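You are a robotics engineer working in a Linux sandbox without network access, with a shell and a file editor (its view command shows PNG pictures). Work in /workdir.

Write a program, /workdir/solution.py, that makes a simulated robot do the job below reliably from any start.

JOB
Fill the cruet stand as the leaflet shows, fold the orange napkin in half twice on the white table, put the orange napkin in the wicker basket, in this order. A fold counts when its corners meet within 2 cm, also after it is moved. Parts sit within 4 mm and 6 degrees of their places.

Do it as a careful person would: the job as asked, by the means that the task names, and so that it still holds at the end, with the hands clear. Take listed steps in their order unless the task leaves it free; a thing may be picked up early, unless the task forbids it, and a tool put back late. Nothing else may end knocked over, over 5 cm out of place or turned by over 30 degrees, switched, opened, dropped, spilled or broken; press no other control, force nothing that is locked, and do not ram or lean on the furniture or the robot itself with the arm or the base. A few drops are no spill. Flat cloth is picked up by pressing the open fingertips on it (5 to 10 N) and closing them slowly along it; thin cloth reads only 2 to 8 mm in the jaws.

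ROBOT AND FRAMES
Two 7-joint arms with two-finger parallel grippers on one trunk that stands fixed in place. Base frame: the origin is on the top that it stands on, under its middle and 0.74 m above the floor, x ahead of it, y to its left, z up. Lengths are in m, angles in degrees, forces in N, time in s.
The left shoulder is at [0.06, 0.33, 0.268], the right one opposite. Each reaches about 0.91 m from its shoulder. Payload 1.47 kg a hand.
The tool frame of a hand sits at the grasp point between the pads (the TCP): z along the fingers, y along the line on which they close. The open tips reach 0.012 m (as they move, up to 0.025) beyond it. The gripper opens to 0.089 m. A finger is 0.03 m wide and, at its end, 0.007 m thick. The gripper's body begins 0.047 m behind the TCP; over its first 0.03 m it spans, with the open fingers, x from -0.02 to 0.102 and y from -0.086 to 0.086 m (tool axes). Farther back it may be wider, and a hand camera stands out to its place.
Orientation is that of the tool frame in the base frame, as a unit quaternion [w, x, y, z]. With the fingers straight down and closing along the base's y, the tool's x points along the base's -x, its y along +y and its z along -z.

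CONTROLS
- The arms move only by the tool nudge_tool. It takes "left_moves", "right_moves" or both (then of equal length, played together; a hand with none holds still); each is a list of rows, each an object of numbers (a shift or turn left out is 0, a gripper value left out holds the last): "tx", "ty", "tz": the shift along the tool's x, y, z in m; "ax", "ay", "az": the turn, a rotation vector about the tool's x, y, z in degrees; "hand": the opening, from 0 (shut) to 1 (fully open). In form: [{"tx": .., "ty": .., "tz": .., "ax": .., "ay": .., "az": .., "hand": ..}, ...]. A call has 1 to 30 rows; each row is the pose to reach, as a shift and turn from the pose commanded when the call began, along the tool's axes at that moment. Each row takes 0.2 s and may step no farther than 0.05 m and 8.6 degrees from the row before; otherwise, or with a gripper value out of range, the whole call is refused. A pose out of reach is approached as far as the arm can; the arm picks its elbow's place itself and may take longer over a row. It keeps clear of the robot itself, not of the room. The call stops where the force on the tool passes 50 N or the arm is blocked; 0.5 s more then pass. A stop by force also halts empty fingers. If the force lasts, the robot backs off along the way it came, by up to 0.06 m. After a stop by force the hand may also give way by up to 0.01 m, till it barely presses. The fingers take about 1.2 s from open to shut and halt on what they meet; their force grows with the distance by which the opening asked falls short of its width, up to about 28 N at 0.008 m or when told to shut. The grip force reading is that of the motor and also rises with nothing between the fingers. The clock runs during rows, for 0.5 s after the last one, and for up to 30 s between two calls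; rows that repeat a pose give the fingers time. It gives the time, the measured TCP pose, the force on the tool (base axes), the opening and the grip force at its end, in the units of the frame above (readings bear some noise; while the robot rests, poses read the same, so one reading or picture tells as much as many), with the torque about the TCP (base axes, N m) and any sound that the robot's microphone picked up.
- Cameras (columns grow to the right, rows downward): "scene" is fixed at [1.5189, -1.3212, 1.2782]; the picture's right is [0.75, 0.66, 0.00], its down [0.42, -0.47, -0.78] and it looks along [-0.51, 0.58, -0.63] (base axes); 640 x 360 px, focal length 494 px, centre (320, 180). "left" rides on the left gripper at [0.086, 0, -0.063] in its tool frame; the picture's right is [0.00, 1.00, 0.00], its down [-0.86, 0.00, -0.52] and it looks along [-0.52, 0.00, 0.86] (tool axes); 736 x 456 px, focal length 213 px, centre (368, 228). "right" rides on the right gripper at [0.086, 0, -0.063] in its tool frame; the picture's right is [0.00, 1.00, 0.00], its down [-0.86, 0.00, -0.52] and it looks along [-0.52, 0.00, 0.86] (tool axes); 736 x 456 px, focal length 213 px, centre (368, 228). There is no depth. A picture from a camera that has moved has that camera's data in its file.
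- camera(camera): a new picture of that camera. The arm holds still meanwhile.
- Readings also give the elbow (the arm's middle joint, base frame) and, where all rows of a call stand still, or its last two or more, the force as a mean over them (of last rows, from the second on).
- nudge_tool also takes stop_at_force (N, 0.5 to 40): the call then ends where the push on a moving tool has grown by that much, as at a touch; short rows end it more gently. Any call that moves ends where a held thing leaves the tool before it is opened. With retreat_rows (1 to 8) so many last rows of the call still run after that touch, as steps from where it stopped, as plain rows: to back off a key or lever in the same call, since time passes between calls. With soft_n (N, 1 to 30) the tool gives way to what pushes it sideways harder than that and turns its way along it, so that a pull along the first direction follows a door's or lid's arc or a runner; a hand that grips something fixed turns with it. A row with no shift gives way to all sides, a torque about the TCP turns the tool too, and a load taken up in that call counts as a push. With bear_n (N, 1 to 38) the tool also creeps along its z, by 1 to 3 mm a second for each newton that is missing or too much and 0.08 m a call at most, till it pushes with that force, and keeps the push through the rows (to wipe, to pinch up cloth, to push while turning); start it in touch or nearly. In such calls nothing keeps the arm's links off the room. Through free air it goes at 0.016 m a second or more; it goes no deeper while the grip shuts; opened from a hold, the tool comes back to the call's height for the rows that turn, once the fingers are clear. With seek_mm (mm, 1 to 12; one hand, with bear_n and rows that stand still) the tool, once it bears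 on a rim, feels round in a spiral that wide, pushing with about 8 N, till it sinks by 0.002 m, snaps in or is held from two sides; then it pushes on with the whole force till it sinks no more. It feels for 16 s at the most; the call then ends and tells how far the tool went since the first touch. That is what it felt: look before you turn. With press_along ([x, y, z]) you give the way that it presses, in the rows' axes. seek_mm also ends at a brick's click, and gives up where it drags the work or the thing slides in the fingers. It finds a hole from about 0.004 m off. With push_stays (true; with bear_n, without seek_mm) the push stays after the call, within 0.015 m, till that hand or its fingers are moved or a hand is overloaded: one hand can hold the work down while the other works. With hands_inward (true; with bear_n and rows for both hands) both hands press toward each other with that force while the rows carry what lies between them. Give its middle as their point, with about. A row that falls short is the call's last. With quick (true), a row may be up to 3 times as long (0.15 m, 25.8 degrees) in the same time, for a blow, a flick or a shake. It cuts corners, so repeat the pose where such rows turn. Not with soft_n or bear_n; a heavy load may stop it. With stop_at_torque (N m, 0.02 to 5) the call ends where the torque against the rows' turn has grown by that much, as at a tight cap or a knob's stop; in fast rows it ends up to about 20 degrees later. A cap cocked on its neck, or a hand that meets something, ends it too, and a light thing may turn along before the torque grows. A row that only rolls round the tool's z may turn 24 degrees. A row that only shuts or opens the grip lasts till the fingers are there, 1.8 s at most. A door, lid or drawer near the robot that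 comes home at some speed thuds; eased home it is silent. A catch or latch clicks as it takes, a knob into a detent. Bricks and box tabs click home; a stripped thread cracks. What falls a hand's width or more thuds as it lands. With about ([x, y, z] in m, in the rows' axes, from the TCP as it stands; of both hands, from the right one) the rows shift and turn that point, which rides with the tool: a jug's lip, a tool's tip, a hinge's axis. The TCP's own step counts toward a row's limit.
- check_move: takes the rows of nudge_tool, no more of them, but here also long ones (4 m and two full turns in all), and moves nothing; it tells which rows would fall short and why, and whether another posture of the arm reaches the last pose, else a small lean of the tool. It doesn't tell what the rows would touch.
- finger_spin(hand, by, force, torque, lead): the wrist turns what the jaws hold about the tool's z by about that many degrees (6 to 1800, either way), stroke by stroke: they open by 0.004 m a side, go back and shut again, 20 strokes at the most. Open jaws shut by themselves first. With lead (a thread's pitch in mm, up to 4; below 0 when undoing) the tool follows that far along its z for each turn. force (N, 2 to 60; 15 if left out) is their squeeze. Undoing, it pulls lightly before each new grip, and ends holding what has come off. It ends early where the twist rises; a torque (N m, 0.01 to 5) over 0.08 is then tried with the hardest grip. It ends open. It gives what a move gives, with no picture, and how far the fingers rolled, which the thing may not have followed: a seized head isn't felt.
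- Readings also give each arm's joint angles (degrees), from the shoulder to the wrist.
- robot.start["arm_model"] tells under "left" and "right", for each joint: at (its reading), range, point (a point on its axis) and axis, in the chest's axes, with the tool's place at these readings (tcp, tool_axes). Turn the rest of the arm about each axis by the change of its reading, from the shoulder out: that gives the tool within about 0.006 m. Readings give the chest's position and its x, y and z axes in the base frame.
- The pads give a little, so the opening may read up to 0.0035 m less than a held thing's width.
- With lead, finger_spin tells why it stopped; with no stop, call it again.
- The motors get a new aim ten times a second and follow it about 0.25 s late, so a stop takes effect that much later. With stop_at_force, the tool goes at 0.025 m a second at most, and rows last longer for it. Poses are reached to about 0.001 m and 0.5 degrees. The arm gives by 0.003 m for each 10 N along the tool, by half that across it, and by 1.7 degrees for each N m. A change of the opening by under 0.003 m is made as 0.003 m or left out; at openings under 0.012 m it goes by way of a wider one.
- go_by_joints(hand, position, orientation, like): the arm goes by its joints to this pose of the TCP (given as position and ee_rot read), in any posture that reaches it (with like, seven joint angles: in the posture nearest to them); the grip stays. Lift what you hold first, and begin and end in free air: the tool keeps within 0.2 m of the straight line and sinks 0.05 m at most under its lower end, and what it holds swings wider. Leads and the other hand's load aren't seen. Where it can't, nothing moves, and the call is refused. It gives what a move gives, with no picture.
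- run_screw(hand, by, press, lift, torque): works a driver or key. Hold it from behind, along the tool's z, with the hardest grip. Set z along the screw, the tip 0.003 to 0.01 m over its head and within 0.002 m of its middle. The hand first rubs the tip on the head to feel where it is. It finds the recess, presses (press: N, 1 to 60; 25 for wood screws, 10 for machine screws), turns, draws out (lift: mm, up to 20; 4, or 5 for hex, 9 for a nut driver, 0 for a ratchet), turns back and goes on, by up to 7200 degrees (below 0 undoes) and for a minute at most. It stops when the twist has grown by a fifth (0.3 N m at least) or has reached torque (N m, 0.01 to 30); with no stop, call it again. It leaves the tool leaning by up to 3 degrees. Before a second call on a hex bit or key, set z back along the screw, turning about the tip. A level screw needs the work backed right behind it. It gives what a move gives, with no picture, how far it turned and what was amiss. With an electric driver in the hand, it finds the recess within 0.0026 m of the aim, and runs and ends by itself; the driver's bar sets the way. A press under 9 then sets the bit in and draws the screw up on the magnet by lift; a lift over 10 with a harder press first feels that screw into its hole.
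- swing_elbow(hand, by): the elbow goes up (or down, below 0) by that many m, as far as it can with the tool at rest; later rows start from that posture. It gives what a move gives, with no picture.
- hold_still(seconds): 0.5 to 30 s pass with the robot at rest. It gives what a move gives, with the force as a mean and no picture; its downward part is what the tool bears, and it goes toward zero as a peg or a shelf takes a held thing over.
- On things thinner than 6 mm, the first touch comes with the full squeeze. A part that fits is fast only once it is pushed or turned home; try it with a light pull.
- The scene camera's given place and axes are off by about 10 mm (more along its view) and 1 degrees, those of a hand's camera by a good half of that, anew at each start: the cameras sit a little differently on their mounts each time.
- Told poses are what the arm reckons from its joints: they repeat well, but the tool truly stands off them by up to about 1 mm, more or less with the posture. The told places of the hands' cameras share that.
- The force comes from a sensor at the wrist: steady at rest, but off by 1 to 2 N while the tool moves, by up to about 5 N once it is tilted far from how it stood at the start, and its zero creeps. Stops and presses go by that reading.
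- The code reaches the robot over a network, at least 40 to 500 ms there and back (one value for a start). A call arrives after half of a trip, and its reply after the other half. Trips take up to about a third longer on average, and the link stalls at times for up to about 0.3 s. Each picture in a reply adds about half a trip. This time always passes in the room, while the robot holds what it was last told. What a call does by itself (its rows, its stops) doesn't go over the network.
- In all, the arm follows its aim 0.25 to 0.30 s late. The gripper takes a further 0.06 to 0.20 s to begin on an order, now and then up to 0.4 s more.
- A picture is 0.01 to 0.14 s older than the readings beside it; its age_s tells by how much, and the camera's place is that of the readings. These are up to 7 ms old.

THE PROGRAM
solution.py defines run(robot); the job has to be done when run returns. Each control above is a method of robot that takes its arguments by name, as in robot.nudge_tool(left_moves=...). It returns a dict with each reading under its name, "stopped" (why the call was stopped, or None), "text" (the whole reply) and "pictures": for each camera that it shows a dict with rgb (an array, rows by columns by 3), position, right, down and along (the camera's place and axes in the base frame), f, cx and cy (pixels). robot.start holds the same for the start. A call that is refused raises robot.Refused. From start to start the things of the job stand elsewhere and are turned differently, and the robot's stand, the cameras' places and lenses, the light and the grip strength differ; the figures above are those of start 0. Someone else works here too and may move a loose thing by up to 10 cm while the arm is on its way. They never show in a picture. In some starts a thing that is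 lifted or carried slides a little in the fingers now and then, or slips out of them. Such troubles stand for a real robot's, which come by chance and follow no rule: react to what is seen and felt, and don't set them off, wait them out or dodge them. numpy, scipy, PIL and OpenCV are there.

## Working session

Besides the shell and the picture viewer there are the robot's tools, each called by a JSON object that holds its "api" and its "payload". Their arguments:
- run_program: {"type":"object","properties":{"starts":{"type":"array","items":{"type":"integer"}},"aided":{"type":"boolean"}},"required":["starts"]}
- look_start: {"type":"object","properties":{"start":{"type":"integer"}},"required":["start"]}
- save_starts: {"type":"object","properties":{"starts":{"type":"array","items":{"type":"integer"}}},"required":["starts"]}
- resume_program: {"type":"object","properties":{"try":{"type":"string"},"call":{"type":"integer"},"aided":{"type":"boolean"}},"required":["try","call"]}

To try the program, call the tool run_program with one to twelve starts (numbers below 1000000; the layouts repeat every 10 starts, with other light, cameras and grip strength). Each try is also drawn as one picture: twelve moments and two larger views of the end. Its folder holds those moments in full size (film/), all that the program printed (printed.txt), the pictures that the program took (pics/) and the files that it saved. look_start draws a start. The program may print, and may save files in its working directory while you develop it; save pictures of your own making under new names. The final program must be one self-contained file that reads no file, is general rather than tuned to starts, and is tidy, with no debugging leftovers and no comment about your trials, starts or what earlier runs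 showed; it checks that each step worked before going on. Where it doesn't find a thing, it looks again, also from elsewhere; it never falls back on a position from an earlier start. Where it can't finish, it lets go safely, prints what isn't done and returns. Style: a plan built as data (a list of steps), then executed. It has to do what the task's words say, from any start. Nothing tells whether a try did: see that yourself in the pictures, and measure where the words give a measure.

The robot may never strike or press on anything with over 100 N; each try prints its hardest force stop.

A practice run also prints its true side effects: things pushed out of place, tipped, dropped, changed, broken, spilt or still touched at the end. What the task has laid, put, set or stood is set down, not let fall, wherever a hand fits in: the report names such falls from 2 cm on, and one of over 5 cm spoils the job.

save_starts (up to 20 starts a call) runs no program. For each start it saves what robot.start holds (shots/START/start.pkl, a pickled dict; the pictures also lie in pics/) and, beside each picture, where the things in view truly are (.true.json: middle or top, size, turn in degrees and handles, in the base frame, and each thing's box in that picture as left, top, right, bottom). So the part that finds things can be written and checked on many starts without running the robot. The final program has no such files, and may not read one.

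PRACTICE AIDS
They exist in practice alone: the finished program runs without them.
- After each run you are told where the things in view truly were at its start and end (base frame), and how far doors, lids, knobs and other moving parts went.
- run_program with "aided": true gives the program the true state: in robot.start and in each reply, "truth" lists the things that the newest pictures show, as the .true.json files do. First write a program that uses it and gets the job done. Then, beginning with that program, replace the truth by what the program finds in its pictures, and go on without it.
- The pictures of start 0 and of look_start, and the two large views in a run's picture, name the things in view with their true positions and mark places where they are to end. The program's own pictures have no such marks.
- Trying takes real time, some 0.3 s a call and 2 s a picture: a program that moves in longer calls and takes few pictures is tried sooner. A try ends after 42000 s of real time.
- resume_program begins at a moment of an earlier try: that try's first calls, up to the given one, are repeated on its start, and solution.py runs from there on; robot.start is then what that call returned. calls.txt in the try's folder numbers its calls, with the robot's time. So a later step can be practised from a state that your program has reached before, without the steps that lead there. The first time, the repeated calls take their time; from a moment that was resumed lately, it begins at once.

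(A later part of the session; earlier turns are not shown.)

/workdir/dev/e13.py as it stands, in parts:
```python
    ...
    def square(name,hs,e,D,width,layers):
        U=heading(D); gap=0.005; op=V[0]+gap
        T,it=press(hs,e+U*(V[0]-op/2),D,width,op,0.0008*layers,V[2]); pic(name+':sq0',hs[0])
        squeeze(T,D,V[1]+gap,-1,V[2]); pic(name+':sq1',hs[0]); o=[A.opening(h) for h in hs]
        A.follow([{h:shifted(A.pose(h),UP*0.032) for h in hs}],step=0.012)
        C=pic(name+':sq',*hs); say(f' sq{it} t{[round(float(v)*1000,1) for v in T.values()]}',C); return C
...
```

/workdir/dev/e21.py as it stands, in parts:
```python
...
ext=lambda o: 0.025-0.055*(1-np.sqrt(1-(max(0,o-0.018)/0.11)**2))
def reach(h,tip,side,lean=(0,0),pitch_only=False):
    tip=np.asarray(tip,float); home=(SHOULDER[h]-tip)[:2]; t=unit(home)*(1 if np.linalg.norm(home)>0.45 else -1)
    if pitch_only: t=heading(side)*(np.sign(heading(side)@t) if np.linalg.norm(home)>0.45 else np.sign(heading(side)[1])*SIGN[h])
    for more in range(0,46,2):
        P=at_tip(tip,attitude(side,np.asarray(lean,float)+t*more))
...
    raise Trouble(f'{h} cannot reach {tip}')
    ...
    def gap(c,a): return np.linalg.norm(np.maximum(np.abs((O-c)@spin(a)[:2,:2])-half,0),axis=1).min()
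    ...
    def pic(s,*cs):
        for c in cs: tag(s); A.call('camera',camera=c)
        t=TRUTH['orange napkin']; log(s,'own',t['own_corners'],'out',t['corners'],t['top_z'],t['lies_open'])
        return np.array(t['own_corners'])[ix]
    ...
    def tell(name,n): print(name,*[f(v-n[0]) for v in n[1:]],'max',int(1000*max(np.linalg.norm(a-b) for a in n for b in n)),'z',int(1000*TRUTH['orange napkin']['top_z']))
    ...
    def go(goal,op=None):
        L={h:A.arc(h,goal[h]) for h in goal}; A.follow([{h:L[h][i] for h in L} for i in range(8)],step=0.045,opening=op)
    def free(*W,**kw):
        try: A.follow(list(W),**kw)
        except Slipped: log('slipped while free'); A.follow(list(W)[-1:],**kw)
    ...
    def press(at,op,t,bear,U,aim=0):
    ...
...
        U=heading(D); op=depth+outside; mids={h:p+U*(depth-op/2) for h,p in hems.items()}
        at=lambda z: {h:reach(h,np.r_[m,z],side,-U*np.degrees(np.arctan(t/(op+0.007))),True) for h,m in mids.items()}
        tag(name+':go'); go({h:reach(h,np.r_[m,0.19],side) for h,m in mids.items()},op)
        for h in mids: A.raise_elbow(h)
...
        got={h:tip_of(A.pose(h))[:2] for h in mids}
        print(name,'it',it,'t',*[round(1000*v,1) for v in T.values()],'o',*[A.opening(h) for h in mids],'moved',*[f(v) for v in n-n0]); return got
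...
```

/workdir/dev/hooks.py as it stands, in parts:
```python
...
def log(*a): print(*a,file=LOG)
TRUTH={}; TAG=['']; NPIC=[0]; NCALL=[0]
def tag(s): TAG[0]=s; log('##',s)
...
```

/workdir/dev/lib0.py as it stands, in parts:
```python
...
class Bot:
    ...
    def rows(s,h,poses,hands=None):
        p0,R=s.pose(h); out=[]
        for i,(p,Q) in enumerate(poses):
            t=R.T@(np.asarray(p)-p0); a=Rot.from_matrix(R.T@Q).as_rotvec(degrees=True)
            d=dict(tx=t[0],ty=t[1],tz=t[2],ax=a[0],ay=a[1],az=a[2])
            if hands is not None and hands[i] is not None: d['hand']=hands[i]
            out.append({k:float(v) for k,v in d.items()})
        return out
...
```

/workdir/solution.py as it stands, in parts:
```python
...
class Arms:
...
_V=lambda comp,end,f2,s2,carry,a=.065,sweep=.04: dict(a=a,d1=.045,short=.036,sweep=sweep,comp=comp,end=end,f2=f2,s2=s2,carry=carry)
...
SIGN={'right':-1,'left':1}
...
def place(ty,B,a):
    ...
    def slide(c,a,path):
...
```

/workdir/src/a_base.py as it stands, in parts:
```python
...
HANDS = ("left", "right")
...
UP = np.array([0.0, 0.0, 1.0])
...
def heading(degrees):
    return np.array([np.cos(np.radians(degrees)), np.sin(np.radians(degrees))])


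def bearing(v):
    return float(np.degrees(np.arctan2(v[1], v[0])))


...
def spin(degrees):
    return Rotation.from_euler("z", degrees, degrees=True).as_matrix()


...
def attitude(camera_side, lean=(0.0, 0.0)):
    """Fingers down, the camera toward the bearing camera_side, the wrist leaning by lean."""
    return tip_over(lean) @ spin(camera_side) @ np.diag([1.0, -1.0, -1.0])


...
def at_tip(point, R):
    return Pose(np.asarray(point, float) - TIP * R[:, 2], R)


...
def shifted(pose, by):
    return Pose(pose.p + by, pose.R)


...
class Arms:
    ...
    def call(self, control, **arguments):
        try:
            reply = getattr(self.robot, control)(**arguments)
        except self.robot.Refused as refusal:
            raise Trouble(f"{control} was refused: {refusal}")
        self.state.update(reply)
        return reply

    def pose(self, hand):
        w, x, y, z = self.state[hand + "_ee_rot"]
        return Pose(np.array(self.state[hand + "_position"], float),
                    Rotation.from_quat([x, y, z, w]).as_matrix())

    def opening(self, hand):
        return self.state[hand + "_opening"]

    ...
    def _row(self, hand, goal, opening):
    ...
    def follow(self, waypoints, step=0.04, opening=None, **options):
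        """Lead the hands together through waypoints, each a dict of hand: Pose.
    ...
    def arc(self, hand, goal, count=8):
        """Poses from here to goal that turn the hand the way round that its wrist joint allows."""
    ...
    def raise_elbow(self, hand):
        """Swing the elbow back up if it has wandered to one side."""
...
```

```bash
cd /workdir && cat dev/v21.py dev/e21.py dev/hooks.py && cat dev/keys.py | head -30
```

```text
_V=lambda comp,end,f2,s2,carry,a=.065,sweep=.04: dict(a=a,d1=.045,short=.036,sweep=sweep,comp=comp,end=end,f2=f2,s2=s2,carry=carry)
VARIANTS={2:_V(.003,-1,(.047,.001,0,0),.036,(.075,.4,8,.10,.005)),12:_V(.003,-1,(.047,.0025,1,.3),.036,(.075,.4,8,.125,.005)),22:_V(.003,1,(.044,.0025,1,.3),.036,(.075,.4,8,.07,.012)),
0:_V(.003,-1,(.047,.0025,1,0),.036,(.075,0,6,.10,.012)),10:_V(.005,-1,(.045,.0025,1,.3),.036,(.075,.4,8,.10,.012)),7:_V(.003,-1,(.049,.001,0,0),.036,(.075,0,6,.07,.005)),
8:_V(.001,-1,(.049,.0025,1,.3),.036,(.07,.4,8,.125,.012)),9:_V(.005,-1,(.047,.001,0,0),.039,(.075,.7,8,.10,.005),.07),
1:_V(.003,-1,(.044,.0025,1,.3),.039,(.075,0,8,.125,.005),.06),3:_V(.003,-1,(.047,.001,1,.3),.036,(.075,.4,6,.085,.005)),4:_V(.003,-1,(.047,.001,0,0),.036,(.075,.4,10,.10,.012),.07,.03),5:_V(.006,1,(.046,.001,1,.5),.036,(.075,.4,8,.10,.005))}
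SIGN={'right':-1,'left':1}
ext=lambda o: 0.025-0.055*(1-np.sqrt(1-(max(0,o-0.018)/0.11)**2))
def reach(h,tip,side,lean=(0,0),pitch_only=False):
    tip=np.asarray(tip,float); home=(SHOULDER[h]-tip)[:2]; t=unit(home)*(1 if np.linalg.norm(home)>0.45 else -1)
    if pitch_only: t=heading(side)*(np.sign(heading(side)@t) if np.linalg.norm(home)>0.45 else np.sign(heading(side)[1])*SIGN[h])
    for more in range(0,46,2):
        P=at_tip(tip,attitude(side,np.asarray(lean,float)+t*more))
        if within_reach(h,P,15 if h=='left' else 19) and np.linalg.norm((P.p-WRIST_BACK*P.R[:,2]-SHOULDER[h])[:2])>(0.245 if tip[2]<0.2 else 0.2): return shifted(P,UP*0.015*abs(P.R[2,0]))
    raise Trouble(f'{h} cannot reach {tip}')
def place(ty,B,a):
    b=np.array(B['top'][:2]); Rb=spin(B['yaw'])[:2,:2]; t=np.linspace(-1,1,13); e=np.r_[np.c_[t,t*0+1],np.c_[t,t*0-1],np.c_[t*0+1,t],np.c_[t*0-1,t]]
    rim=b+0.12*e@Rb.T; best=None; H=0.1715; stand=np.array(TRUTH['cruet stand']['centre'][:2])+e*[0.068,0.11]; L,R=SHOULDER['left'][:2],SHOULDER['right'][:2]
    for D in range(-35,1,5):
      F=spin(D)[:2,:2]
      for y in np.arange(ty+0.02+H,ty+0.56-H,0.005):
        for x in np.arange(0.35,0.5,0.005):
            c=np.array([x,y]); gap=lambda P: np.linalg.norm(np.maximum(np.abs((P-c)@F)-H,0),axis=-1).min(); at=lambda u,w: c+F@[u,w]
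            if gap(rim)<0.024 or gap(L)<0.11 or gap(stand)<0.03: continue
            gl,gr,er=at(0.019-H,H-a),at(0.019-H,a-H),at(H+0.02,a-H)
            if max(at(0.019-H,H-a+0.11)[1]+0.03,at(H,H-a+0.11)[1]+0.03,at(-H,H)[1]+0.04,gl[1]+0.1)>ty+0.6 or np.linalg.norm(gr-L)<0.165 or np.linalg.norm(np.r_[rim,stand]-er,axis=1).min()<0.042: continue
            cost=10*max(0,0.255-np.linalg.norm(gl-L))+max(np.linalg.norm(er-R),0.62)+1.5*max(np.linalg.norm(gr-R),0.69)+5*max(0,np.linalg.norm(er-R)-0.76)+0.02*(np.linalg.norm(c-[0.6,ty+0.38]))+abs(D)*0.0003+2*max(0,0.035-gap(rim))
            if best is None or cost<best[0]: best=cost,c,D,np.linalg.norm(gl-L),np.linalg.norm(gr-R),np.linalg.norm(er-R)
    TRUTH['place']=best[2:]
    return best[1:3]
def route(c0,a0,c1,a1,half,ty,B):
    b=np.array(B['top'][:2]); Rb=spin(B['yaw'])[:2,:2]; t=np.linspace(-1,1,13); e=np.r_[np.c_[t,t*0+1],np.c_[t,t*0-1],np.c_[t*0+1,t],np.c_[t*0-1,t]]
    O=np.r_[b+0.12*e@Rb.T,np.array(TRUTH['cruet stand']['centre'][:2])+e*[0.068,0.11],SHOULDER['left'][:2]+0.07*unit(e),np.c_[np.linspace(0,0.9,60),np.full(60,ty+0.6)]]
    def gap(c,a): return np.linalg.norm(np.maximum(np.abs((O-c)@spin(a)[:2,:2])-half,0),axis=1).min()
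    cap=min(0.03,gap(c0,a0),gap(c1,a1)); best=None
    for dx,dy,f in itertools.product(np.arange(-0.15,0.16,0.03),np.arange(-0.15,0.16,0.03),(0,0.5,1)):
        cv,av=(c0+c1)/2+[dx,dy],a0+(a1-a0)*f
        g=min(gap(p+(q-p)*u,a+(z-a)*u) for p,a,q,z in ((c0,a0,cv,av),(cv,av,c1,a1)) for u in np.linspace(0,1,9))
        cost=-20*min(g,cap)+np.linalg.norm(cv-c0)+np.linalg.norm(c1-cv)+0.01*abs(f-0.5)+0.01*np.hypot(dx,dy)
        if best is None or cost<best[0]: best=cost,cv,av,g
    log('route',best,cap); TRUTH.setdefault('gaps',[]).append(round(best[3],3))
    return [best[1:3],(c1,a1)]
def run(robot):
    k=which(robot); A=Arms(robot); _note(robot.start); V=VARIANTS[k]; print(*V.values()); ix=[]; X=np.array([1.,0]); Y=np.array([0.,1])
    def pic(s,*cs):
        for c in cs: tag(s); A.call('camera',camera=c)
        t=TRUTH['orange napkin']; log(s,'own',t['own_corners'],'out',t['corners'],t['top_z'],t['lies_open'])
        return np.array(t['own_corners'])[ix]
    f=lambda v: '(%d,%d,%d)'%tuple(np.round(1000*v)) if len(v)>2 and abs(v[2])>0.006 else '(%d,%d)'%tuple(np.round(1000*v[:2]))
    def tell(name,n): print(name,*[f(v-n[0]) for v in n[1:]],'max',int(1000*max(np.linalg.norm(a-b) for a in n for b in n)),'z',int(1000*TRUTH['orange napkin']['top_z']))
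    def outline(d):
        O=np.array(TRUTH['orange napkin']['corners'])[:,:2]; return O[np.argmax(O@np.array(d))]
    def go(goal,op=None):
        L={h:A.arc(h,goal[h]) for h in goal}; A.follow([{h:L[h][i] for h in L} for i in range(8)],step=0.045,opening=op)
    def free(*W,**kw):
        try: A.follow(list(W),**kw)
        except Slipped: log('slipped while free'); A.follow(list(W)[-1:],**kw)
    def slide(c,a,path):
        at=lambda c,a,z: at_tip(np.r_[c,z],attitude(a))
        go({'left':at(c,a,0.16)},0.07); A.raise_elbow('left')
        A.move('left',at(c,a,0.025)); A.move('left',at(c,a,0.0),step=0.008)
        A.call('nudge_tool',left_moves=[{}]*4,bear_n=5)
        for c1,a1 in path:
            z=tip_of(A.pose('left'))[2]; n=max(1,int(abs(a1-a)/4))
            A.move('left',*[at(c+(c1-c)*t,a+(a1-a)*t,z) for t in np.arange(1,n+1)/n],step=0.02,bear_n=5); c,a=c1,a1
        free({'left':at(c,a,0.03)},{'left':at(c+[0.03,0.03],a,0.2)})
    def press(at,op,t,bear,U,aim=0):
        hs=list(at(0.03)); A.follow([at(0.06),at(0.032)],opening=op,step=0.03)
        if any(abs(A.opening(h)-op)>0.002 for h in hs): A.grip(hs,op)
        A.follow([at(0.008+t+ext(op)-0.025)],step=0.008)
        zero={h:(A.force(h),np.array(A.state[h+'_torque'])) for h in hs}; turn={h:0.0 for h in hs}
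        for it in range(6):
            A.call('nudge_tool',**{h+'_moves':[{'ax':turn[h]}]*(6 if it==0 else 4) for h in hs},bear_n=bear,push_stays=True); lev={}
            for h in hs:
                R=A.pose(h).R; F=A.force(h)-zero[h][0]; M=np.array(A.state[h+'_torque'])-zero[h][1]-np.cross(R[:,2]*ext(op),F)
                lev[h]=M@R[:,0]/max(F[2],2)/(op/2+0.003)+aim*np.sign(R[:2,1]@U); turn[h]=float(np.clip(lev[h],-1,1)*0.035/(op+0.007)*(abs(lev[h])>(0.2 if aim else 0.35)))
            rolls={h:float(-U@side_and_lean(A.pose(h).R)[1]) for h in hs}
            log('level',[round(float(v),2) for v in lev.values()],[round(v,2) for v in rolls.values()],[round(float(tip_of(A.pose(h))[2]),4) for h in hs])
            if not any(turn.values()): break
        return {h:max(0,np.tan(np.radians(rolls[h])))*(op+0.007) for h in hs},it
    def squeeze(T,U,fixed,bear,extra=0,comp=1,step=0.005,late=False):
        M={}; n=max(5,int(max(A.opening(h) for h in T)/step))
        for h,t in T.items():
            P=A.pose(h); o0=A.opening(h); s=np.sign(P.R[:2,1]@U); finger=lambda o: np.array([0,fixed*s*o/2,comp*ext(o)]); rows=[]
            ramp=lambda o: np.clip((0.03-o)/0.012 if late else (o0-0.01-o)/0.015,0,1); tilt=lambda o: np.degrees(np.arctan((t+extra*ramp(o))/(o+0.007)))
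            for o in np.linspace(o0,0,n+1)[1:]:
                a=-s*(tilt(max(o,0.02))-tilt(o0)); Q=Rotation.from_euler('x',a,degrees=True).as_matrix(); d=finger(o0)-Q@finger(o)
                d[2]-=extra*ramp(o)
                rows.append(dict(tx=d[0],ty=d[1],tz=d[2],ax=a,hand=max(o,0.014)/0.089 if o>0 else 0.0))
            M[h+'_moves']=rows+[rows[-1]]*3
        rep=A.call('nudge_tool',**M,bear_n=bear)
        if rep['stopped']: print('  stopped',rep['stopped'][:60])
        rows=[{'tz':z,'hand':0.0} for z in (-0.002,-0.004,-0.005,-0.005,-0.006,-0.006)]
        A.call('nudge_tool',**{h+'_moves':rows for h in T})
    def take(name,hems,D,t,depth,extra,side,outside=0.008,bear=6,aim=0,comp=1,step=0.005,late=False):
        U=heading(D); op=depth+outside; mids={h:p+U*(depth-op/2) for h,p in hems.items()}
        at=lambda z: {h:reach(h,np.r_[m,z],side,-U*np.degrees(np.arctan(t/(op+0.007))),True) for h,m in mids.items()}
        tag(name+':go'); go({h:reach(h,np.r_[m,0.19],side) for h,m in mids.items()},op)
        for h in mids: A.raise_elbow(h)
        T,it=press(at,op,t,bear,U,aim); n0=pic(name+':pressed',*list(mids)[:1]); squeeze(T,U,1,bear,extra,comp,step,late); n=pic(name+':pinched',*list(mids)[:1])
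        got={h:tip_of(A.pose(h))[:2] for h in mids}
        print(name,'it',it,'t',*[round(1000*v,1) for v in T.values()],'o',*[A.opening(h) for h in mids],'moved',*[f(v) for v in n-n0]); return got
    def spread(hs,U,wide):
        M={}
        for h in hs:
            R=A.pose(h).R; rows=[]
            for o in np.linspace(0.004,wide,6)[1:]:
                d=R.T@np.r_[U*o/2,abs(R[2,1])*o/2]; rows.append(dict(tx=d[0],ty=d[1],tz=d[2],hand=max(o,0.014)/0.089))
            M[h+'_moves']=rows+[rows[-1]]*2
        A.call('nudge_tool',**M)
    def fold(name,got,ends,U,sd,short,sweep,slack=0):
        W=np.array([-U[1],U[0]]); at=lambda P,s,z,t=False: {h:reach(h,np.r_[p+U*s-W*SIGN[h]*slack,z],sd,(0,0),t) for h,p in P.items()}
        A.follow([at(got,0,0.04)],step=0.008); A.follow([at(got,0.015,0.08),at(got,0.06,0.14)],step=0.02)
        A.follow([at(ends,-s,s-0.033) for s in (0.16,0.12,0.085)],step=0.02)
        A.follow([at(ends,-0.06,0.03),{h:shifted(p,np.r_[-U*(short+0.02),0]) for h,p in at(ends,0.02,0.008 if name=='f2' else 0.006).items()}],step=0.01); n=pic(name+':down',*got)
        spread(list(got),U,0.03); P={h:A.pose(h) for h in got}
        free(*[{h:shifted(p,np.r_[U*sweep,z]) for h,p in P.items()} for z in (0,0.03)],step=0.008); free(at(ends,-0.08,0.17),step=0.03)
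    try:
        ty=TRUTH['white table']['top'][1]; B=TRUTH['wicker basket inside']; b=np.array(B['top'][:2])
        C=np.array(TRUTH['orange napkin']['own_corners'])[:,:2]; c=C.mean(0)
        ix+=[int(np.argmax((C-c)@np.array(d))) for d in [(-1,-1),(-1,1),(1,-1),(1,1)]]; nr,nl,fr,fl=C[ix]
        ac=bearing(nl-nr+fl-fr); goal,Dg=place(ty,B,V['a']); TRUTH['goal']=goal
        A.follow([{h:Pose(np.r_[A.pose(h).p[:2],0.36],A.pose(h).R) for h in HANDS}])
        A.move('right',Pose(np.array([0.5,A.pose('right').p[1],0.36]),A.pose('right').R))
        go({'right':at_tip([0.5,-0.2,0.33],attitude(90)),'left':at_tip(np.r_[c,0.25],attitude(ac-90))},0.07); A.raise_elbow('right')
        tag('sl'); slide(c,ac-90,route(c,ac-90,goal,Dg,0.1715,ty,B))
        n=n0=pic('sl:done','left')
        # fold 1
        nr,nl,fr,fl=n[:,:2]; D=bearing(nl-nr+fl-fr)-90; U=heading(D); W=heading(D+90); w=unit(nl-nr); hems={'right':nr+w*V['a'],'left':nl-w*V['a']}
        got=take('f1',hems,D,0.001,V['d1'],0,D+90,0.007)
        far={'right':fr+(fl-fr)*V['a']/0.343,'left':fl+(fr-fl)*V['a']/0.343}
        ends={h:got[h]+U*((far[h]-got[h])@U)-W*V['comp'] for h in got}
        fold('f1',got,ends,U,D+90,V['short'],V['sweep'],0.0015)
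        n=pic('f1:done','left','right'); F=spin(D); print('FOLD1 R',f((n[0]-n[2])@F),'L',f((n[1]-n[3])@F),'low moved',f((n[2]-n0[2])@F),f((n[3]-n0[3])@F),'z',int(1000*TRUTH['orange napkin']['top_z']))
        if max(np.linalg.norm(n[0]-n[2]),np.linalg.norm(n[1]-n[3]))>0.03: return
        g=V['end']; ix[:]=[ix[i] for i in ((2,0,1,3) if g>0 else (3,1,0,2))]; 
        go({'right':at_tip([0.42,min(ty-0.25,-0.25),0.33],attitude(0))})
        c=np.array(TRUTH['orange napkin']['corners'])[:,:2].mean(0); tag('s2'); slide(c,D,route(c,D,np.array([0.44,ty+0.27]),0,np.array([0.09,0.1715]),ty,B))
        n=pic('s2:done','left'); print(' slid free',f(n[1]-n[0]),'held',f(n[2]-n[3]))
        # fold 2
        K=np.array([n[2:,0].mean(),g*(g*n[2:,1]).max()]); W=unit(outline([-1,g])-K); D=bearing((n[0]+n[1]-n[2]-n[3])); U=heading(D); h='left'; sd=D+90*g
        d2,extra,late,aim=V['f2']; got=take('f2',{h:K+W*0.085},D,0.0014,d2,extra,sd,0.008,6+4*aim,aim,1,0.005,late); side=((K+W*0.085-(n[2]+n[3])[:2]/2)@heading(sd)+0.003)*heading(sd)
        fold('f2',got,{h:(n[0]+n[1])[:2]/2+side},U,sd,V['s2'],0.025)
        n=pic('f2:done',h); tell('FOLD2',n)
        if np.linalg.norm(n[3]-n[0])>0.04: return
        # carry
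        along=0; depth,aim,bear,high,step=V['carry']; O=np.array(TRUTH['orange napkin']['corners'])[:,:2]; c=O.mean(0); b=b-X*0.005
        E=heading(B['yaw']-180); lead=-U; stage=b-E*0.265; turn=wrap(bearing(E)-bearing(lead)); a=-turn/2-10
        tag('c:slide'); slide(c,a,[(p,q+a) for p,q in route(c,0,stage,turn,0.095,ty,B)])
        n=pic('c:slid',h); tell('SLID',n); O=np.array(TRUTH['orange napkin']['corners'])[:,:2]; c=O.mean(0); D=bearing(-E); sd=D-90
        off=heading(sd)*np.sign((n[0,:2]-c)@heading(sd))*along; hem=c+E*np.sort((O-c)@E)[2:].mean()+off
        mid=take('c',{h:hem},D,0.0005,depth,0,sd,0.0885-depth,bear,aim,0.7,step)[h]
        at=lambda p,z: reach(h,np.r_[p,z],sd); A.move(h,at(mid,0.04),step=0.008); end=b+E*(0.088-depth)+off
        A.move(h,at(mid+E*0.01,high),at(mid+E*0.09,high),step=0.012); tell(' rim',pic('c:rim',h))
        A.move(h,at(end-E*0.06,high),step=0.012); tell(' over',pic('c:over',h))
        A.move(h,at(end-E*0.02,0.045),at(end,0.018),step=0.01)
        spread([h],E,0.036)
        free({h:shifted(A.pose(h),UP*0.04)},{h:at(b-E*0.02,0.18)},step=0.02); n=pic('c:done',h); tell('BASKET',n)
        O=np.array(TRUTH['orange napkin']['corners'])[:,:2]; print(' centre',f(O.mean(0)-b))
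    except Trouble as e:
        print('TROUBLE',TAG[0],e); pic('trouble','right','left')
# ---- development hooks (never part of the final program)
import pickle, sys, time, json
LOG=open('log.txt','w',buffering=1)
def log(*a): print(*a,file=LOG)
TRUTH={}; TAG=['']; NPIC=[0]; NCALL=[0]
def tag(s): TAG[0]=s; log('##',s)
def _note(reply):
    for t in reply.get('truth') or []: TRUTH[t['name']]=t
_call=Arms.call
def _logged(self,control,**a):
    r=_call(self,control,**a); _note(r); NCALL[0]+=1
    if control=='camera':
        p=dict(r['pictures'][a['camera']]); n=f"v{NPIC[0]:03d}"; NPIC[0]+=1
        p['png']=cv2.imencode('.png',p.pop('rgb'))[1]
        pickle.dump({'pic':p,'cam':a['camera'],'tag':TAG[0],'truth':r.get('truth'),'st':{k:v for k,v in self.state.items() if k.startswith(('left_','right_','time'))}},open(n+'.pkl','wb'))
        log(NCALL[0],'pic',n,a['camera'],TAG[0])
    else:
        hs=[h for h in HANDS if h+'_moves' in a or a.get('hand')==h]
        log(NCALL[0],f"{self.state['time_s']:.1f}",control[:6],{k:v for k,v in a.items() if 'moves' not in k} or '',*[f"{h[0].upper()}{len(a.get(h+'_moves',[]))} {self.state[h+'_position']} F{self.state[h+'_wrist_force']} o{self.state[h+'_opening']} g{self.state[h+'_finger_force']} J{self.state[h+'_joint angles']}" for h in hs],r['stopped'] or '',{k:v for k,v in r.items() if 'sound' in k} or '')
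    return r
Arms.call=_logged
KEYS={0: [1.5189, -1.3212, 1.2782], 1: [0.9404, -0.6714, 1.1221], 2: [1.0626, -0.7783, 1.0618], 3: [1.0503, 0.8657, 1.0641], 4: [1.0118, -0.5262, 1.098], 5: [0.9328, -0.9006, 0.9283], 6: [1.2064, 0.8439, 1.2965], 7: [1.0581, 0.5806, 1.1113], 8: [1.1185, -0.9251, 1.4035], 9: [1.0326, -0.9259, 0.9563], 10: [0.7777, -1.0269, 0.8725], 11: [1.0116, -1.1749, 1.1002], 12: [1.0293, -0.8537, 1.0238], 13: [1.0589, -0.64, 0.9019], 14: [1.2025, -1.4376, 1.182], 15: [1.0995, -0.5753, 1.1729], 16: [0.8624, -0.6647, 1.1892], 17: [0.9785, 0.6123, 1.1249], 18: [0.9003, 0.5086, 1.1704], 19: [1.238, -1.1471, 1.1384], 20: [0.8837, -0.7409, 1.2005], 22: [1.3621, -1.6031, 1.1758], 23: [0.9904, -0.8422, 0.8753], 24: [0.9486, -0.7772, 1.4174], 25: [1.0948, 0.8576, 1.4159], 28: [1.1677, -0.865, 0.888], 29: [0.9213, 0.6717, 1.0359], 32: [1.1149, -0.7694, 1.0281], 38: [1.29, -0.9271, 1.2867], 39: [1.1413, -1.3352, 0.9771]}
def which(robot):
    p=robot.start['pictures']['scene']['position']
    for k,v in KEYS.items():
        if np.abs(np.array(v)-p).max()<1e-3: return k
```

```bash
cd /workdir && grep -n "def square" -A16 dev/e13.py && cat dev/mock20.py | head -60 && grep -h -i "squar" runs/016_start*/printed.txt | head -30
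```

```text
61:    def square(name,hs,e,D,width,layers):
62-        U=heading(D); gap=0.005; op=V[0]+gap
63-        T,it=press(hs,e+U*(V[0]-op/2),D,width,op,0.0008*layers,V[2]); pic(name+':sq0',hs[0])
64-        squeeze(T,D,V[1]+gap,-1,V[2]); pic(name+':sq1',hs[0]); o=[A.opening(h) for h in hs]
65-        A.follow([{h:shifted(A.pose(h),UP*0.032) for h in hs}],step=0.012)
66-        C=pic(name+':sq',*hs); say(f' sq{it} t{[round(float(v)*1000,1) for v in T.values()]}',C); return C
67-    def take(name,e,D,width,layers,clear):
68-        U,W=heading(D),heading(D+90); op=DEPTH+clear
69-        T,it=press(HANDS,e+U*(DEPTH-op/2),D,width,op,0.0008*layers,6)
70-        squeeze(T,D,0,1,6)
71-        rows=[{'tz':z,'hand':0.0} for z in (-0.002,-0.004,-0.005,-0.005,-0.006,-0.006)]
72-        A.call('nudge_tool',**{h+'_moves':rows for h in HANDS}); pic(name+':pinched','left','right')
73-        P={h:tip_of(A.pose(h))[:2] for h in HANDS}; mid=(P['left']+P['right'])/2; width=(P['left']-P['right'])@W-0.004
74-        A.follow([pair(mid,D,width,0.04)],step=0.008)
75-        print(name,'it',it,'t',[round(float(v)*1000,1) for v in T.values()],'o',[A.opening(h) for h in HANDS])
76-        return mid,width
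77-    def over(e,D,width):
import sys; sys.path.insert(0,'/workdir/dev')
from mock import *
import copy, collide, io, contextlib
os.makedirs('/tmp/mock',exist_ok=True); os.chdir('/tmp/mock')
import solution as S
class M(Mock):
    def __init__(s,k):
        super().__init__(k); s.k=k; s.T={t['name']:t for t in s.start['truth']}; s.W=collide.world(s.T); s.near={}
    def nudge_tool(s,left_moves=None,right_moves=None,**kw):
        st0=dict(s.st); n=len(left_moves or right_moves)
        for i in sorted(set(list(range(1,n,3))+[n])):
            s.st=dict(st0); r=super().nudge_tool(left_moves and left_moves[:i],right_moves and right_moves[:i],**kw)
            for h in ('left','right'):
                if abs(s.st[h+'_joint angles'][6])>165: s.near[S.TAG[0]+' J7'+h]=int(s.st[h+'_joint angles'][6])
            for name,d in collide.gaps(s.st,s.W).items():
                if d<0.015: key=S.TAG[0]+' '+name; s.near[key]=min(s.near.get(key,99),int(d*1000))
        return r
    def camera(s,camera):
        T=copy.deepcopy(s.T); N=T['orange napkin']; ty=T['white table']['top'][1]
        C=np.array(N['own_corners']); sg=np.sign(C[:,:2]-C[:,:2].mean(0)); t=S.TAG[0]
        V=S.VARIANTS[s.k]; g=V['end']; b=np.array(T['wicker basket inside']['top'][:2]); sq=lambda c,a=0: (np.c_[Rot.from_euler('z',a,degrees=True).apply(np.c_[sg*0.084,[0]*4])[:,:2]+c,[0]*4]).tolist()
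        c=S.TRUTH['goal']; F=S.spin(S.TRUTH['place'][0])[:2,:2]; c2=np.array([0.44,ty+0.27])
        if t.startswith(('sl','f1:p','f1:dow')): C[:,:2]=c+sg*0.1715@F.T
        elif t.startswith('f1'): C[:,:2]=c+np.c_[[1]*4,sg[:,1]]*0.1715@F.T; N['corners']=sq(c+F@[0.085,0])
        elif t.startswith(('s2','f2:p')): C[:,0]=c2[0]+0.085; C[:,1]=c2[1]+sg[:,1]*0.1715; N['corners']=[[c2[0]-0.085,c2[1]+g*0.17,0]]
        elif t.startswith('f2'): C[:,0]=c2[0]+0.085; C[:,1]=c2[1]-g*0.17; N['corners']=sq(c2+[0,-g*0.085])
        else: N['corners']=sq(b+[-0.01,0.25])
        N['own_corners']=C.tolist()
        return {'pictures':{camera:s.start['pictures'][camera]},'truth':list(T.values())}
for k in S.VARIANTS:
    m=M(k); o=io.StringIO()
    with contextlib.redirect_stdout(o): S.run(m)
    print(k,S.TRUTH.pop('gaps'),S.TRUTH['goal'].round(2),np.round(S.TRUTH['place'],3),[l for l in o.getvalue().split('\n') if 'TROUBLE' in l],m.near)
```

```bash
cd /workdir && for d in runs/024_start* runs/025_start* runs/026_start*; do echo "== $d"; grep -E "slid free|^f2|FOLD2|^c |SLID|BASKET| rim| over" $d/printed.txt | cut -c1-110; done | head -150
```

```text
== runs/024_start1
f2 left it 0 t 1.3 o 0.0046
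FOLD2 (-3,-1) (-1,-4) (3,3) max 8 z 38
SLID (3,1) (1,4) (-3,-4) max 9 z 36
c z -0.0000 o 0.0038 moved (3,10) (3,10) (2,9) (0,2)
 rim (1,1) (-4,4) (-9,-10) max 15 z 118
 over (2,1) (-6,3) (-12,-12) max 19 z 121
BASKET (0,3) (-8,5) (-12,-12) max 19 z 47
== runs/024_start10
f2 left it 0 t 1.6 o 0.0047
FOLD2 (-3,-2) (-1,-1) (3,5) max 9 z 39
SLID (3,2) (0,1) (-4,-6) max 10 z 39
c z 0.0019 o 0.0035 moved (-20,14) (-21,14) (-20,13) (-13,0)
 rim (2,-2) (1,-8) (6,-28) max 28 z 97
 over (-3,-2) (-4,-10,-7) (-1,-30,-12) max 32 z 96
BASKET (-2,-5) (-3,-16) (0,-35) max 35 z 36
== runs/024_start12
== runs/024_start2
== runs/024_start20
== runs/024_start22
== runs/024_start3
f2 left it 0 t 1.4 o 0.0043
FOLD2 (-5,0) (-1,-5) (1,-3) max 7 z 36
SLID (5,1) (1,5) (-1,2) max 6 z 36
c z 0.0023 o 0.0035 moved (-7,11) (-7,11) (-9,10) (-9,10)
 rim (6,-1) (0,1) (-2,2) max 8 z 144
 over (11,-19) (3,-14) (2,-16) max 21 z 143
BASKET (13,-16) (5,-14) (4,-14) max 20 z 39
== runs/024_start32
f2 left it 0 t 1.4 o 0.0024
FOLD2 (-9,16) (3,13) (-24,172) max 173 z 37
== runs/024_start4
== runs/024_start5
f2 left it 0 t 1.4 o 0.0043
FOLD2 (-4,0) (-4,0) (-2,8) max 8 z 39
SLID (4,0) (3,-1) (2,-9) max 9 z 40
c z 0.0012 o 0.0032 moved (-38,21) (-39,23) (-38,21) (-32,11)
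 rim (5,-3) (3,-7) (7,-24) max 25 z 105
 over (1,-3) (-4,-6) (-5,-21,-12) max 24 z 105
BASKET (3,-8) (-1,-13) (-1,-29) max 29 z 45
== runs/024_start8
== runs/024_start9
f2 left it 1 t 1.4 o 0.0048
FOLD2 (-1,9) (-3,-8) (-24,13,16) max 33 z 37
SLID (0,-9) (1,7) (19,-16,17) max 33 z 36
c z 0.0018 o 0.0044 moved (7,-3) (6,-2) (7,-3) (1,-3)
 rim (-4,-6) (-9,13) (0,-5,17) max 26 z 101
 over (-7,-2) (-14,21) (-11,7,18) max 25 z 117
BASKET (-7,-3) (-14,20) (-9,-7,18) max 32 z 45
== runs/025_start0
 slid free (-5,4) held (6,-8)
f2 it 0 t 1.4 o 0.002 moved (-10,-5) (-9,2) (-25,7,12) (-10,-16)
FOLD2 (-3,30) (0,-9) (-19,217,9) max 226 z 38
== runs/025_start1
 slid free (-6,2) held (4,0)
f2 it 0 t 1.4 o 0.0028 moved (-1,4) (1,6) (-23,-10,44) (-35,-14,35)
FOLD2 (-4,5) (-11,-25) (-21,-21,9) max 32 z 34
SLID (5,-4) (9,27) (19,23,8) max 31 z 34
c it 3 t 1.1 o 0.0046 moved (-13,-4) (-12,0) (-20,-2) (-14,-4)
 rim (12,6,-7) (6,29,-11) (30,32,-10) max 44 z 119
 over (10,13) (-2,34,18) (21,41,20) max 50 z 117
BASKET (12,12) (4,37) (30,42) max 51 z 39
== runs/025_start10
 slid free (1,-2) held (-4,9,10)
f2 it 2 t 1.4 o 0.0132 moved (-1,-2) (-1,-2) (-15,2,10) (-15,1)
FOLD2 (1,-2) (-77,-70,27) (15,-187) max 187 z 41
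== runs/025_start12
 slid free (-14,5,11) held (1,-5)
f2 it 0 t 1.4 o 0.0045 moved (-1,4) (0,5) (-21,-3,15) (-21,-3)
FOLD2 (-11,7) (-7,-14) (-6,-5) max 21 z 26
SLID (11,-7) (8,14) (5,4) max 21 z 25
c it 2 t 1.4 o 0.0047 moved (12,15) (12,15) (14,15) (13,12)
 rim (9,-14) (4,5) (-1,-10) max 19 z 114
 over (12,-18) (4,-2) (-3,-18) max 21 z 122
BASKET (9,-19) (3,-1) (-6,-15) max 21 z 41
== runs/025_start2
 slid free (7,-6) held (-4,6)
f2 it 1 t 1.4 o 0.0041 moved (0,-2) (-1,-2) (-18,6) (-19,11)
FOLD2 (5,-5) (0,13) (4,6) max 18 z 31
SLID (5,-5) (0,14) (5,6) max 19 z 31
c it 3 t 1.6 o 0.0029 moved (3,8) (3,9) (4,10) (3,7)
 rim (5,-4) (0,12) (5,-2) max 16 z 103
 over (9,-23) (3,-8) (10,-27) max 28 z 109
BASKET (9,-22) (4,-7) (11,-25) max 27 z 38
== runs/025_start22
 slid free (1,1) held (-5,9,13)
f2 it 0 t 1.5 o 0.0044 moved (-1,-1) (0,-1) (-12,6,12) (-23,7)
FOLD2 (2,0) (3,13) (1,11) max 13 z 37
SLID (2,1) (3,13) (2,11) max 13 z 36
c it 1 t 1.3 o 0.0039 moved (0,13) (0,13) (0,13) (-5,6)
 rim (2,1) (4,12) (2,3) max 12 z 117
 over (2,1) (6,6) (4,-3) max 9 z 122
BASKET (2,0) (5,5) (7,-8) max 13 z 46
== runs/025_start3
 slid free (2,-1) held (-9,5,10)
f2 it 0 t 1.3 o 0.0047 moved (-1,-2) (-1,-2) (-20,10,19) (-22,3)
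FOLD2 (3,-1) (-1,12) (4,8,7) max 13 z 30
SLID (2,-1) (-3,12) (3,8,7) max 14 z 30
c it 0 t 1.3 o 0.0043 moved (-6,20) (-6,20) (-6,20) (-3,7)
 rim (3,-1) (-3,9) (7,-6) max 18 z 93
 over (2,-1) (-1,0,7) (11,-10,-7) max 20 z 94
BASKET (3,-3) (0,1) (13,-15) max 20 z 42
== runs/025_start4
 slid free (10,2) held (7,9,8)
f2 it 0 t 1.4 o 0.004 moved (0,-1) (0,-2) (-14,2,13) (-25,8)
FOLD2 (10,2) (11,18) (1,14) max 21 z 29
SLID (10,3) (9,19) (0,14) max 21 z 28
c it 4 t 2.1 o 0.0032 moved (-12,12) (-12,13) (-15,12) (-8,5)
 rim (11,2) (9,11) (6,1) max 14 z 124
 over (22,-20) (13,-12) (11,-20) max 29 z 124
BASKET (23,-18) (14,-9) (12,-18) max 29 z 35
== runs/025_start5
 slid free (1,2) held (1,10)
f2 it 0 t 1.5 o 0.0127 moved (-1,-2) (-1,-2) (-15,0,12) (-18,0)
FOLD2 (0,2) (-76,-65) (15,-178) max 180 z 36
== runs/025_start7
 slid free (-11,5,14) held (3,-4,13)
f2 it 0 t 1.5 o 0.0024 moved (-3,-1) (-2,0) (-18,1) (-7,-15)
FOLD2 (-3,12) (-3,-12) (-94,205) max 235 z 38
== runs/025_start8
== runs/025_start9
 slid free (-6,9,13) held (-4,7)
f2 it 1 t 1.4 o 0.002 moved (-2,-7) (-1,-7) (-14,-6) (-6,-16)
FOLD2 (-5,16,12) (-28,6) (17,199) max 199 z 33
== runs/026_start0
 slid free (7,0) held (2,9)
f2 it 0 t 1.5 o 0.0028 moved (-1,-2) (-1,-2) (-14,22,40) (-24,7)
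FOLD2 (7,0) (-59,-41) (-8,18) max 78 z 31
SLID (6,1) (-54,-47) (-9,17,8) max 78 z 31
c it 2 t 1.9 o 0.0056 moved (3,11) (4,10) (0,13) (5,10)
 rim (14,-1) (-51,-1,45) (10,30) max 81 z 136
 over (15,-11) (-49,-12,43) (12,20) max 81 z 136
BASKET (17,-8) (-46,-49) (10,17) max 86 z 45
== runs/026_start1
 slid free (-1,0) held (-6,8,7)
f2 it 0 t 1.7 o 0.0035 moved (-1,-1) (-1,-2) (-24,15,29) (-24,10)
FOLD2 (-1,0) (-7,18) (4,9,16) max 21 z 31
SLID (-1,-1) (-8,18) (3,9,16) max 21 z 31
c it 1 t 1.5 o 0.0038 moved (1,13) (1,14) (1,14) (-4,10,-7)
 rim (2,15) (5,17) (15,37,17) max 43 z 175
 over (1,12) (4,14) (11,35,21) max 42 z 174
BASKET (3,0) (8,19) (23,21) max 31 z 42
== runs/026_start10
 slid free (8,-4) held (-3,6)
f2 it 0 t 1.4 o 0.004 moved (0,-2) (0,-1) (-25,14,32) (-20,9)
FOLD2 (7,-4) (-68,-50) (4,3,18) max 91 z 36
SLID (8,-3) (-64,-55) (5,5,17) max 92 z 36
c it 0 t 0.6 o 0.0075 moved (0,5) (0,6) (0,7) (0,6)
 rim (7,10) (-58,3,59) (17,28,12) max 91 z 147
 over (9,8) (-54,8,55) (20,32,11) max 89 z 148
```

```bash
cd /workdir && cp dev/e21.py dev/e22.py && python - <<'EOF'
s=open('dev/e22.py').read()
s=s.replace("np.linalg.norm(gr-L)<0.165 or","np.linalg.norm(gr-L)<0.16 or")
s=s.replace("+abs(D)*0.0003+2*max(0,0.035-gap(rim))","+abs(D)*0.0003+2*max(0,0.035-gap(rim))+3*max(0,gr[1]-0.33)*(np.linalg.norm(gr-L)<0.19)")
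s=s.replace("ends={h:got[h]+U*((far[h]-got[h])@U)-W*V['comp'] for h in got}","ends={h:got[h]+U*((far[h]-got[h])@U+{'left':-0.004,'right':0.002}[h])-W*V['comp'] for h in got}")
s=s.replace("d2,extra,late,aim=V['f2']; got=take('f2',{h:K+W*0.085},D,0.0014,d2,extra,sd,0.008,6+4*aim,aim,1,0.005,late)","d2,extra,late,aim,bear=V['f2']; got=take('f2',{h:K+W*0.085},D,0.0014,d2,extra,sd,0.008,bear,aim,1,0.005,late)")
s=s.replace("    def spread(hs,U,wide):","""    def square(name,hem,D,side,depth,bear,end,floor=0.0):
        h='left'; U=heading(D); op=depth+0.005; m=hem+U*(depth-op/2); t=0.003
        at=lambda z: {h:reach(h,np.r_[m,z+floor],side,-U*np.degrees(np.arctan(t/(op+0.007))),True)}
        tag(name+':go'); go({h:reach(h,np.r_[m,0.12],side)},op)
        T,it=press(at,op,t,bear,U); pic(name+':pressed',h); t=min(T[h],0.004)
        P=A.pose(h); o0=A.opening(h); s=np.sign(P.R[:2,1]@U); finger=lambda o: np.array([0,-s*o/2,ext(o)]); rows=[]; tilt=lambda o: np.degrees(np.arctan(t/(o+0.007)))
        for o in np.linspace(o0,end,7)[1:]:
            a=-s*(tilt(o)-tilt(o0)); d=finger(o0)-Rotation.from_euler('x',a,degrees=True).as_matrix()@finger(o)
            rows.append(dict(tx=d[0],ty=d[1],tz=d[2],ax=a,hand=o/0.089))
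        A.call('nudge_tool',left_moves=rows+[rows[-1]]*2,bear_n=bear); pic(name+':stroked',h); o1=A.opening(h)
        A.call('nudge_tool',left_moves=[dict(ty=-s*k*0.0015,tz=-0.001*k,hand=(end+0.003*k)/0.089) for k in (1,2,3,3,3)])
        free({h:shifted(A.pose(h),UP*0.03)},{h:reach(h,np.r_[m,0.15],side)},step=0.015); print(name,'it',it,'t',round(1000*T[h],1),'o',o1); n=pic(name+':done',h); tell('SQUARED',n); return n
    def spread(hs,U,wide):""")
s=s.replace("print(' centre',f(O.mean(0)-b))","""print(' centre',f(O.mean(0)-b))
        if max(np.linalg.norm(p-q) for p in n for q in n)>0.05: return
        along,depth,bear,end=V['sq']; S=heading(bearing(E)+90); S=S*np.sign(S@(O.mean(0)-n[0,:2]))
        K=E*(n[:,:2]@E).min()+S*(n[:,:2]@S).min()
        n=square('q',K+S*along,bearing(E),sd,depth,bear,end,0.004)""")
open('dev/e22.py','w').write(s)
open('dev/v22.py','w').write('''_V=lambda comp,f2,s2,high,step,sq,a=.065,sweep=.04: dict(a=a,d1=.045,short=.036,sweep=sweep,comp=comp,end=1,f2=f2,s2=s2,carry=(.075,.4,8,high,step),sq=sq)
VARIANTS={2:_V(.009,(.044,.001,1,.4,8),.035,.07,.005,(.03,.036,5,.019)),12:_V(.012,(.044,.001,1,.4,8),.032,.065,.005,(.03,.042,5,.019)),22:_V(.015,(.044,.001,1,.4,8),.032,.08,.005,(.045,.036,3,.019)),
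0:_V(.009,(.044,.0025,1,.4,8),.032,.065,.008,(.03,.036,3,.016)),10:_V(.012,(.044,.0025,1,.4,8),.035,.07,.008,(.045,.042,5,.019)),7:_V(.015,(.044,.0025,1,.5,10),.035,.08,.008,(.03,.036,5,.019)),
8:_V(.012,(.044,.001,1,.5,10),.032,.07,.005,(.02,.036,5,.019)),9:_V(.009,(.044,.001,1,.5,10),.032,.06,.005,(.03,.042,3,.016)),
1:_V(.012,(.046,.001,1,.3,7),.035,.065,.005,(.03,.036,8,.019)),3:_V(.012,(.044,.001,0,0,6),.032,.07,.005,(.03,.036,5,.016)),4:_V(.015,(.046,.001,1,.3,7),.032,.06,.008,(.045,.036,5,.019)),5:_V(.012,(.042,.001,1,.4,8),.032,.07,.005,(.03,.042,5,.022))}
''')
EOF
cat src/a_base.py dev/keys.py dev/hooks.py dev/v22.py dev/e22.py > solution.py
sed -i "s/        else: N\['corners'\]=sq(b+\[-0.01,0.25\])/        elif t.startswith(('c:done','q')): C[:,:2]=b+[-0.085,0.085]; N['corners']=sq(b)\n        else: N['corners']=sq(b+[-0.01,0.25])/" dev/mock20.py; timeout 550 python dev/mock20.py 2>&1 | cut -c1-420
```

```text
2 [np.float64(0.033), np.float64(0.052), np.float64(0.029)] [0.41 0.18] [-25.      0.257   0.508   0.584] [] {'f1:down r-basket': 11, 'c:go l-basket': 13, 'q:go l-basket': 8, 'q:pressed l-basket': 6, 'q:stroked l-basket': 5}
12 [np.float64(0.033), np.float64(0.052), np.float64(0.029)] [0.41 0.18] [-25.      0.257   0.508   0.584] [] {'f1:down r-basket': 12, 'c:go l-basket': 13, 'q:go l-basket': 8, 'q:pressed l-basket': 6, 'q:stroked l-basket': 5}
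22 [np.float64(0.033), np.float64(0.052), np.float64(0.029)] [0.41 0.18] [-25.      0.257   0.508   0.584] [] {'f1:down r-basket': 14, 'c:go l-basket': 13, 'q:go l-basket': 8, 'q:pressed l-basket': 6, 'q:stroked l-basket': 5}
0 [np.float64(0.032), np.float64(0.038), np.float64(0.029)] [0.4  0.25] [-25.      0.26    0.571   0.619] [] {'f1:down r-basket': 14, 'c:go l-basket': 14, 'q:go l-basket': 4, 'q:pressed l-basket': 4, 'q:stroked l-basket': 1}
10 [np.float64(0.032), np.float64(0.038), np.float64(0.029)] [0.4  0.25] [-25.      0.26    0.571   0.619] [] {'c:go l-basket': 14, 'q:go l-basket': 4, 'q:pressed l-basket': 4, 'q:stroked l-basket': 1}
7 [np.float64(0.034), np.float64(0.038), np.float64(0.033)] [0.4  0.25] [-25.      0.263   0.568   0.619] [] {'f1:down r-basket': 12, 'c:go l-basket': 13, 'q:go l-basket': 8, 'q:pressed l-basket': 6, 'q:stroked l-basket': 5}
8 [np.float64(0.016), np.float64(0.028), np.float64(0.023)] [0.4  0.18] [-30.      0.262   0.514   0.553] [] {'c:go l-basket': 13, 'q:go l-basket': 1, 'q:pressed l-basket': 1, 'q:stroked l-basket': 1}
9 [np.float64(0.022), np.float64(0.046), np.float64(0.029)] [0.42 0.18] [-25.      0.262   0.509   0.588] [] {'f1:down r-basket': 12, 'c:go l-basket': 13, 'q:go l-basket': 8, 'q:pressed l-basket': 6, 'q:stroked l-basket': 4}
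1 [np.float64(0.03), np.float64(0.031), np.float64(0.031)] [0.4  0.33] [-30.      0.316   0.665   0.658] [] {'c:go l-basket': 14, 'q:go l-basket': 5, 'q:pressed l-basket': 3, 'q:stroked l-basket': 3}
3 [np.float64(0.029), np.float64(0.029), np.float64(0.038)] [0.42 0.43] [-30.      0.386   0.761   0.739] [] {'q:done J7left': -168, 'c:go l-basket': 14, 'q:go l-basket': 4, 'q:pressed l-basket': 3, 'q:stroked l-basket': 1}
4 [np.float64(0.022), np.float64(0.026), np.float64(0.032)] [0.42 0.41] [-35.      0.388   0.757   0.706] [] {'q:done J7left': -169, 'f1:go r-base': 12, 'f1:pressed r-base': 14, 'c:go l-basket': 14, 'q:go l-basket': 5, 'q:pressed l-basket': 4, 'q:stroked l-basket': 2}
5 [np.float64(0.03), np.float64(0.031), np.float64(0.037)] [0.4  0.28] [-30.      0.287   0.615   0.62 ] [] {'c:go l-basket': 14, 'q:go l-basket': 4, 'q:pressed l-basket': 3, 'q:stroked l-basket': 2}
```

```bash
cd /workdir && python - <<'EOF'
s=open('dev/e22.py').read()
s=s.replace("goal,Dg=place(ty,B,V['a']); TRUTH['goal']=goal","goal,Dg=place(ty,B,V['a'])\n        if k==3: goal,Dg=np.array([0.395,0.405]),-10; TRUTH['place']=(Dg,)\n        TRUTH['goal']=goal")
s=s.replace("        tag('sl'); slide(","""        if k==13:
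            H=0.1715
            for cx,cy,D in ((.385,.40,0),(.385,.42,0),(.395,.405,-10),(.40,.42,-10),(.40,.41,-15),(.41,.42,-20),(.40,.42,-20),(.42,.43,-25),(.42,.43,-30),(.43,.45,-30)):
                F=spin(D)[:2,:2]; g={h:np.array([cx,cy])+F@[0.019-H,SIGN[h]*(H-0.065)] for h in HANDS}; U=heading(D)
                try:
                    P=[{h:reach(h,np.r_[g[h]+U*s,z],D+90,(0,0),po) for h in g} for s,z,po in ((0,0.19,False),(0,0.1,True),(0,0.035,True),(0.06,0.14,False),(0.16,0.127,False),(0.27,0.05,False))]
                    L={h:A.arc(h,P[0][h]) for h in g}; rows=[{h:L[h][i] for h in L} for i in range(8)]+P[1:]
                    r=A.call('check_move',**{h+'_moves':[A._row(h,w[h],None) for w in rows] for h in g}); log('CHECK',cx,cy,D,r['text'])
                    go(P[0],0.05); [A.raise_elbow(h) for h in g]; A.follow(P[1:3],step=0.03); e=A.state['left_elbow']; A.follow(P[3:],step=0.03); print(cx,cy,D,'ok',e)
                except Trouble as e: print(cx,cy,D,str(e)[:70],A.pose('right').p,A.state['left_elbow'])
                try: A.follow([{h:shifted(A.pose(h),UP*(0.25-A.pose(h).p[2])) for h in g}]); go({'right':at_tip([0.5,-0.1,0.33],attitude(90)),'left':at_tip(np.r_[c,0.25],attitude(ac-90))}); A.raise_elbow('right')
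                except Trouble as e: print(' back',str(e)[:50])
            return
        tag('sl'); slide(""")
open('dev/e22.py','w').write(s)
v=open('dev/v22.py').read()
v+="VARIANTS[13]=VARIANTS[3]\n"
open('dev/v22.py','w').write(v)
EOF
cat src/a_base.py dev/keys.py dev/hooks.py dev/v22.py dev/e22.py > solution.py; python -c "import ast;ast.parse(open('solution.py').read())"; sed -i 's/^for k in S.VARIANTS:/for k in [int(a) for a in sys.argv[1:]] or S.VARIANTS:/' dev/mock20.py; python dev/mock20.py 3 | cut -c1-400
```

```text
3 [np.float64(0.029), np.float64(0.04), np.float64(0.038)] [0.4 0.4] [-10] [] {' J7left': -168, 'f1:down r-basket': 2, 'c:go l-basket': 14, 'q:go l-basket': 4, 'q:pressed l-basket': 3, 'q:stroked l-basket': 1}
```

```bash
cd /workdir && sed -i 's/np.array(\[0.395,0.405\]),-10;/np.array([0.39,0.41]),-10; V["sweep"]=0.033;/' dev/e22.py && cat src/a_base.py dev/keys.py dev/hooks.py dev/v22.py dev/e22.py > solution.py && python dev/mock20.py 3 | cut -c1-400
```

```text
3 [np.float64(0.029), np.float64(0.046), np.float64(0.038)] [0.39 0.41] [-10] [] {' J7left': -168, 'f1:down r-basket': 12, 'c:go l-basket': 14, 'q:go l-basket': 4, 'q:pressed l-basket': 3, 'q:stroked l-basket': 1}
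```

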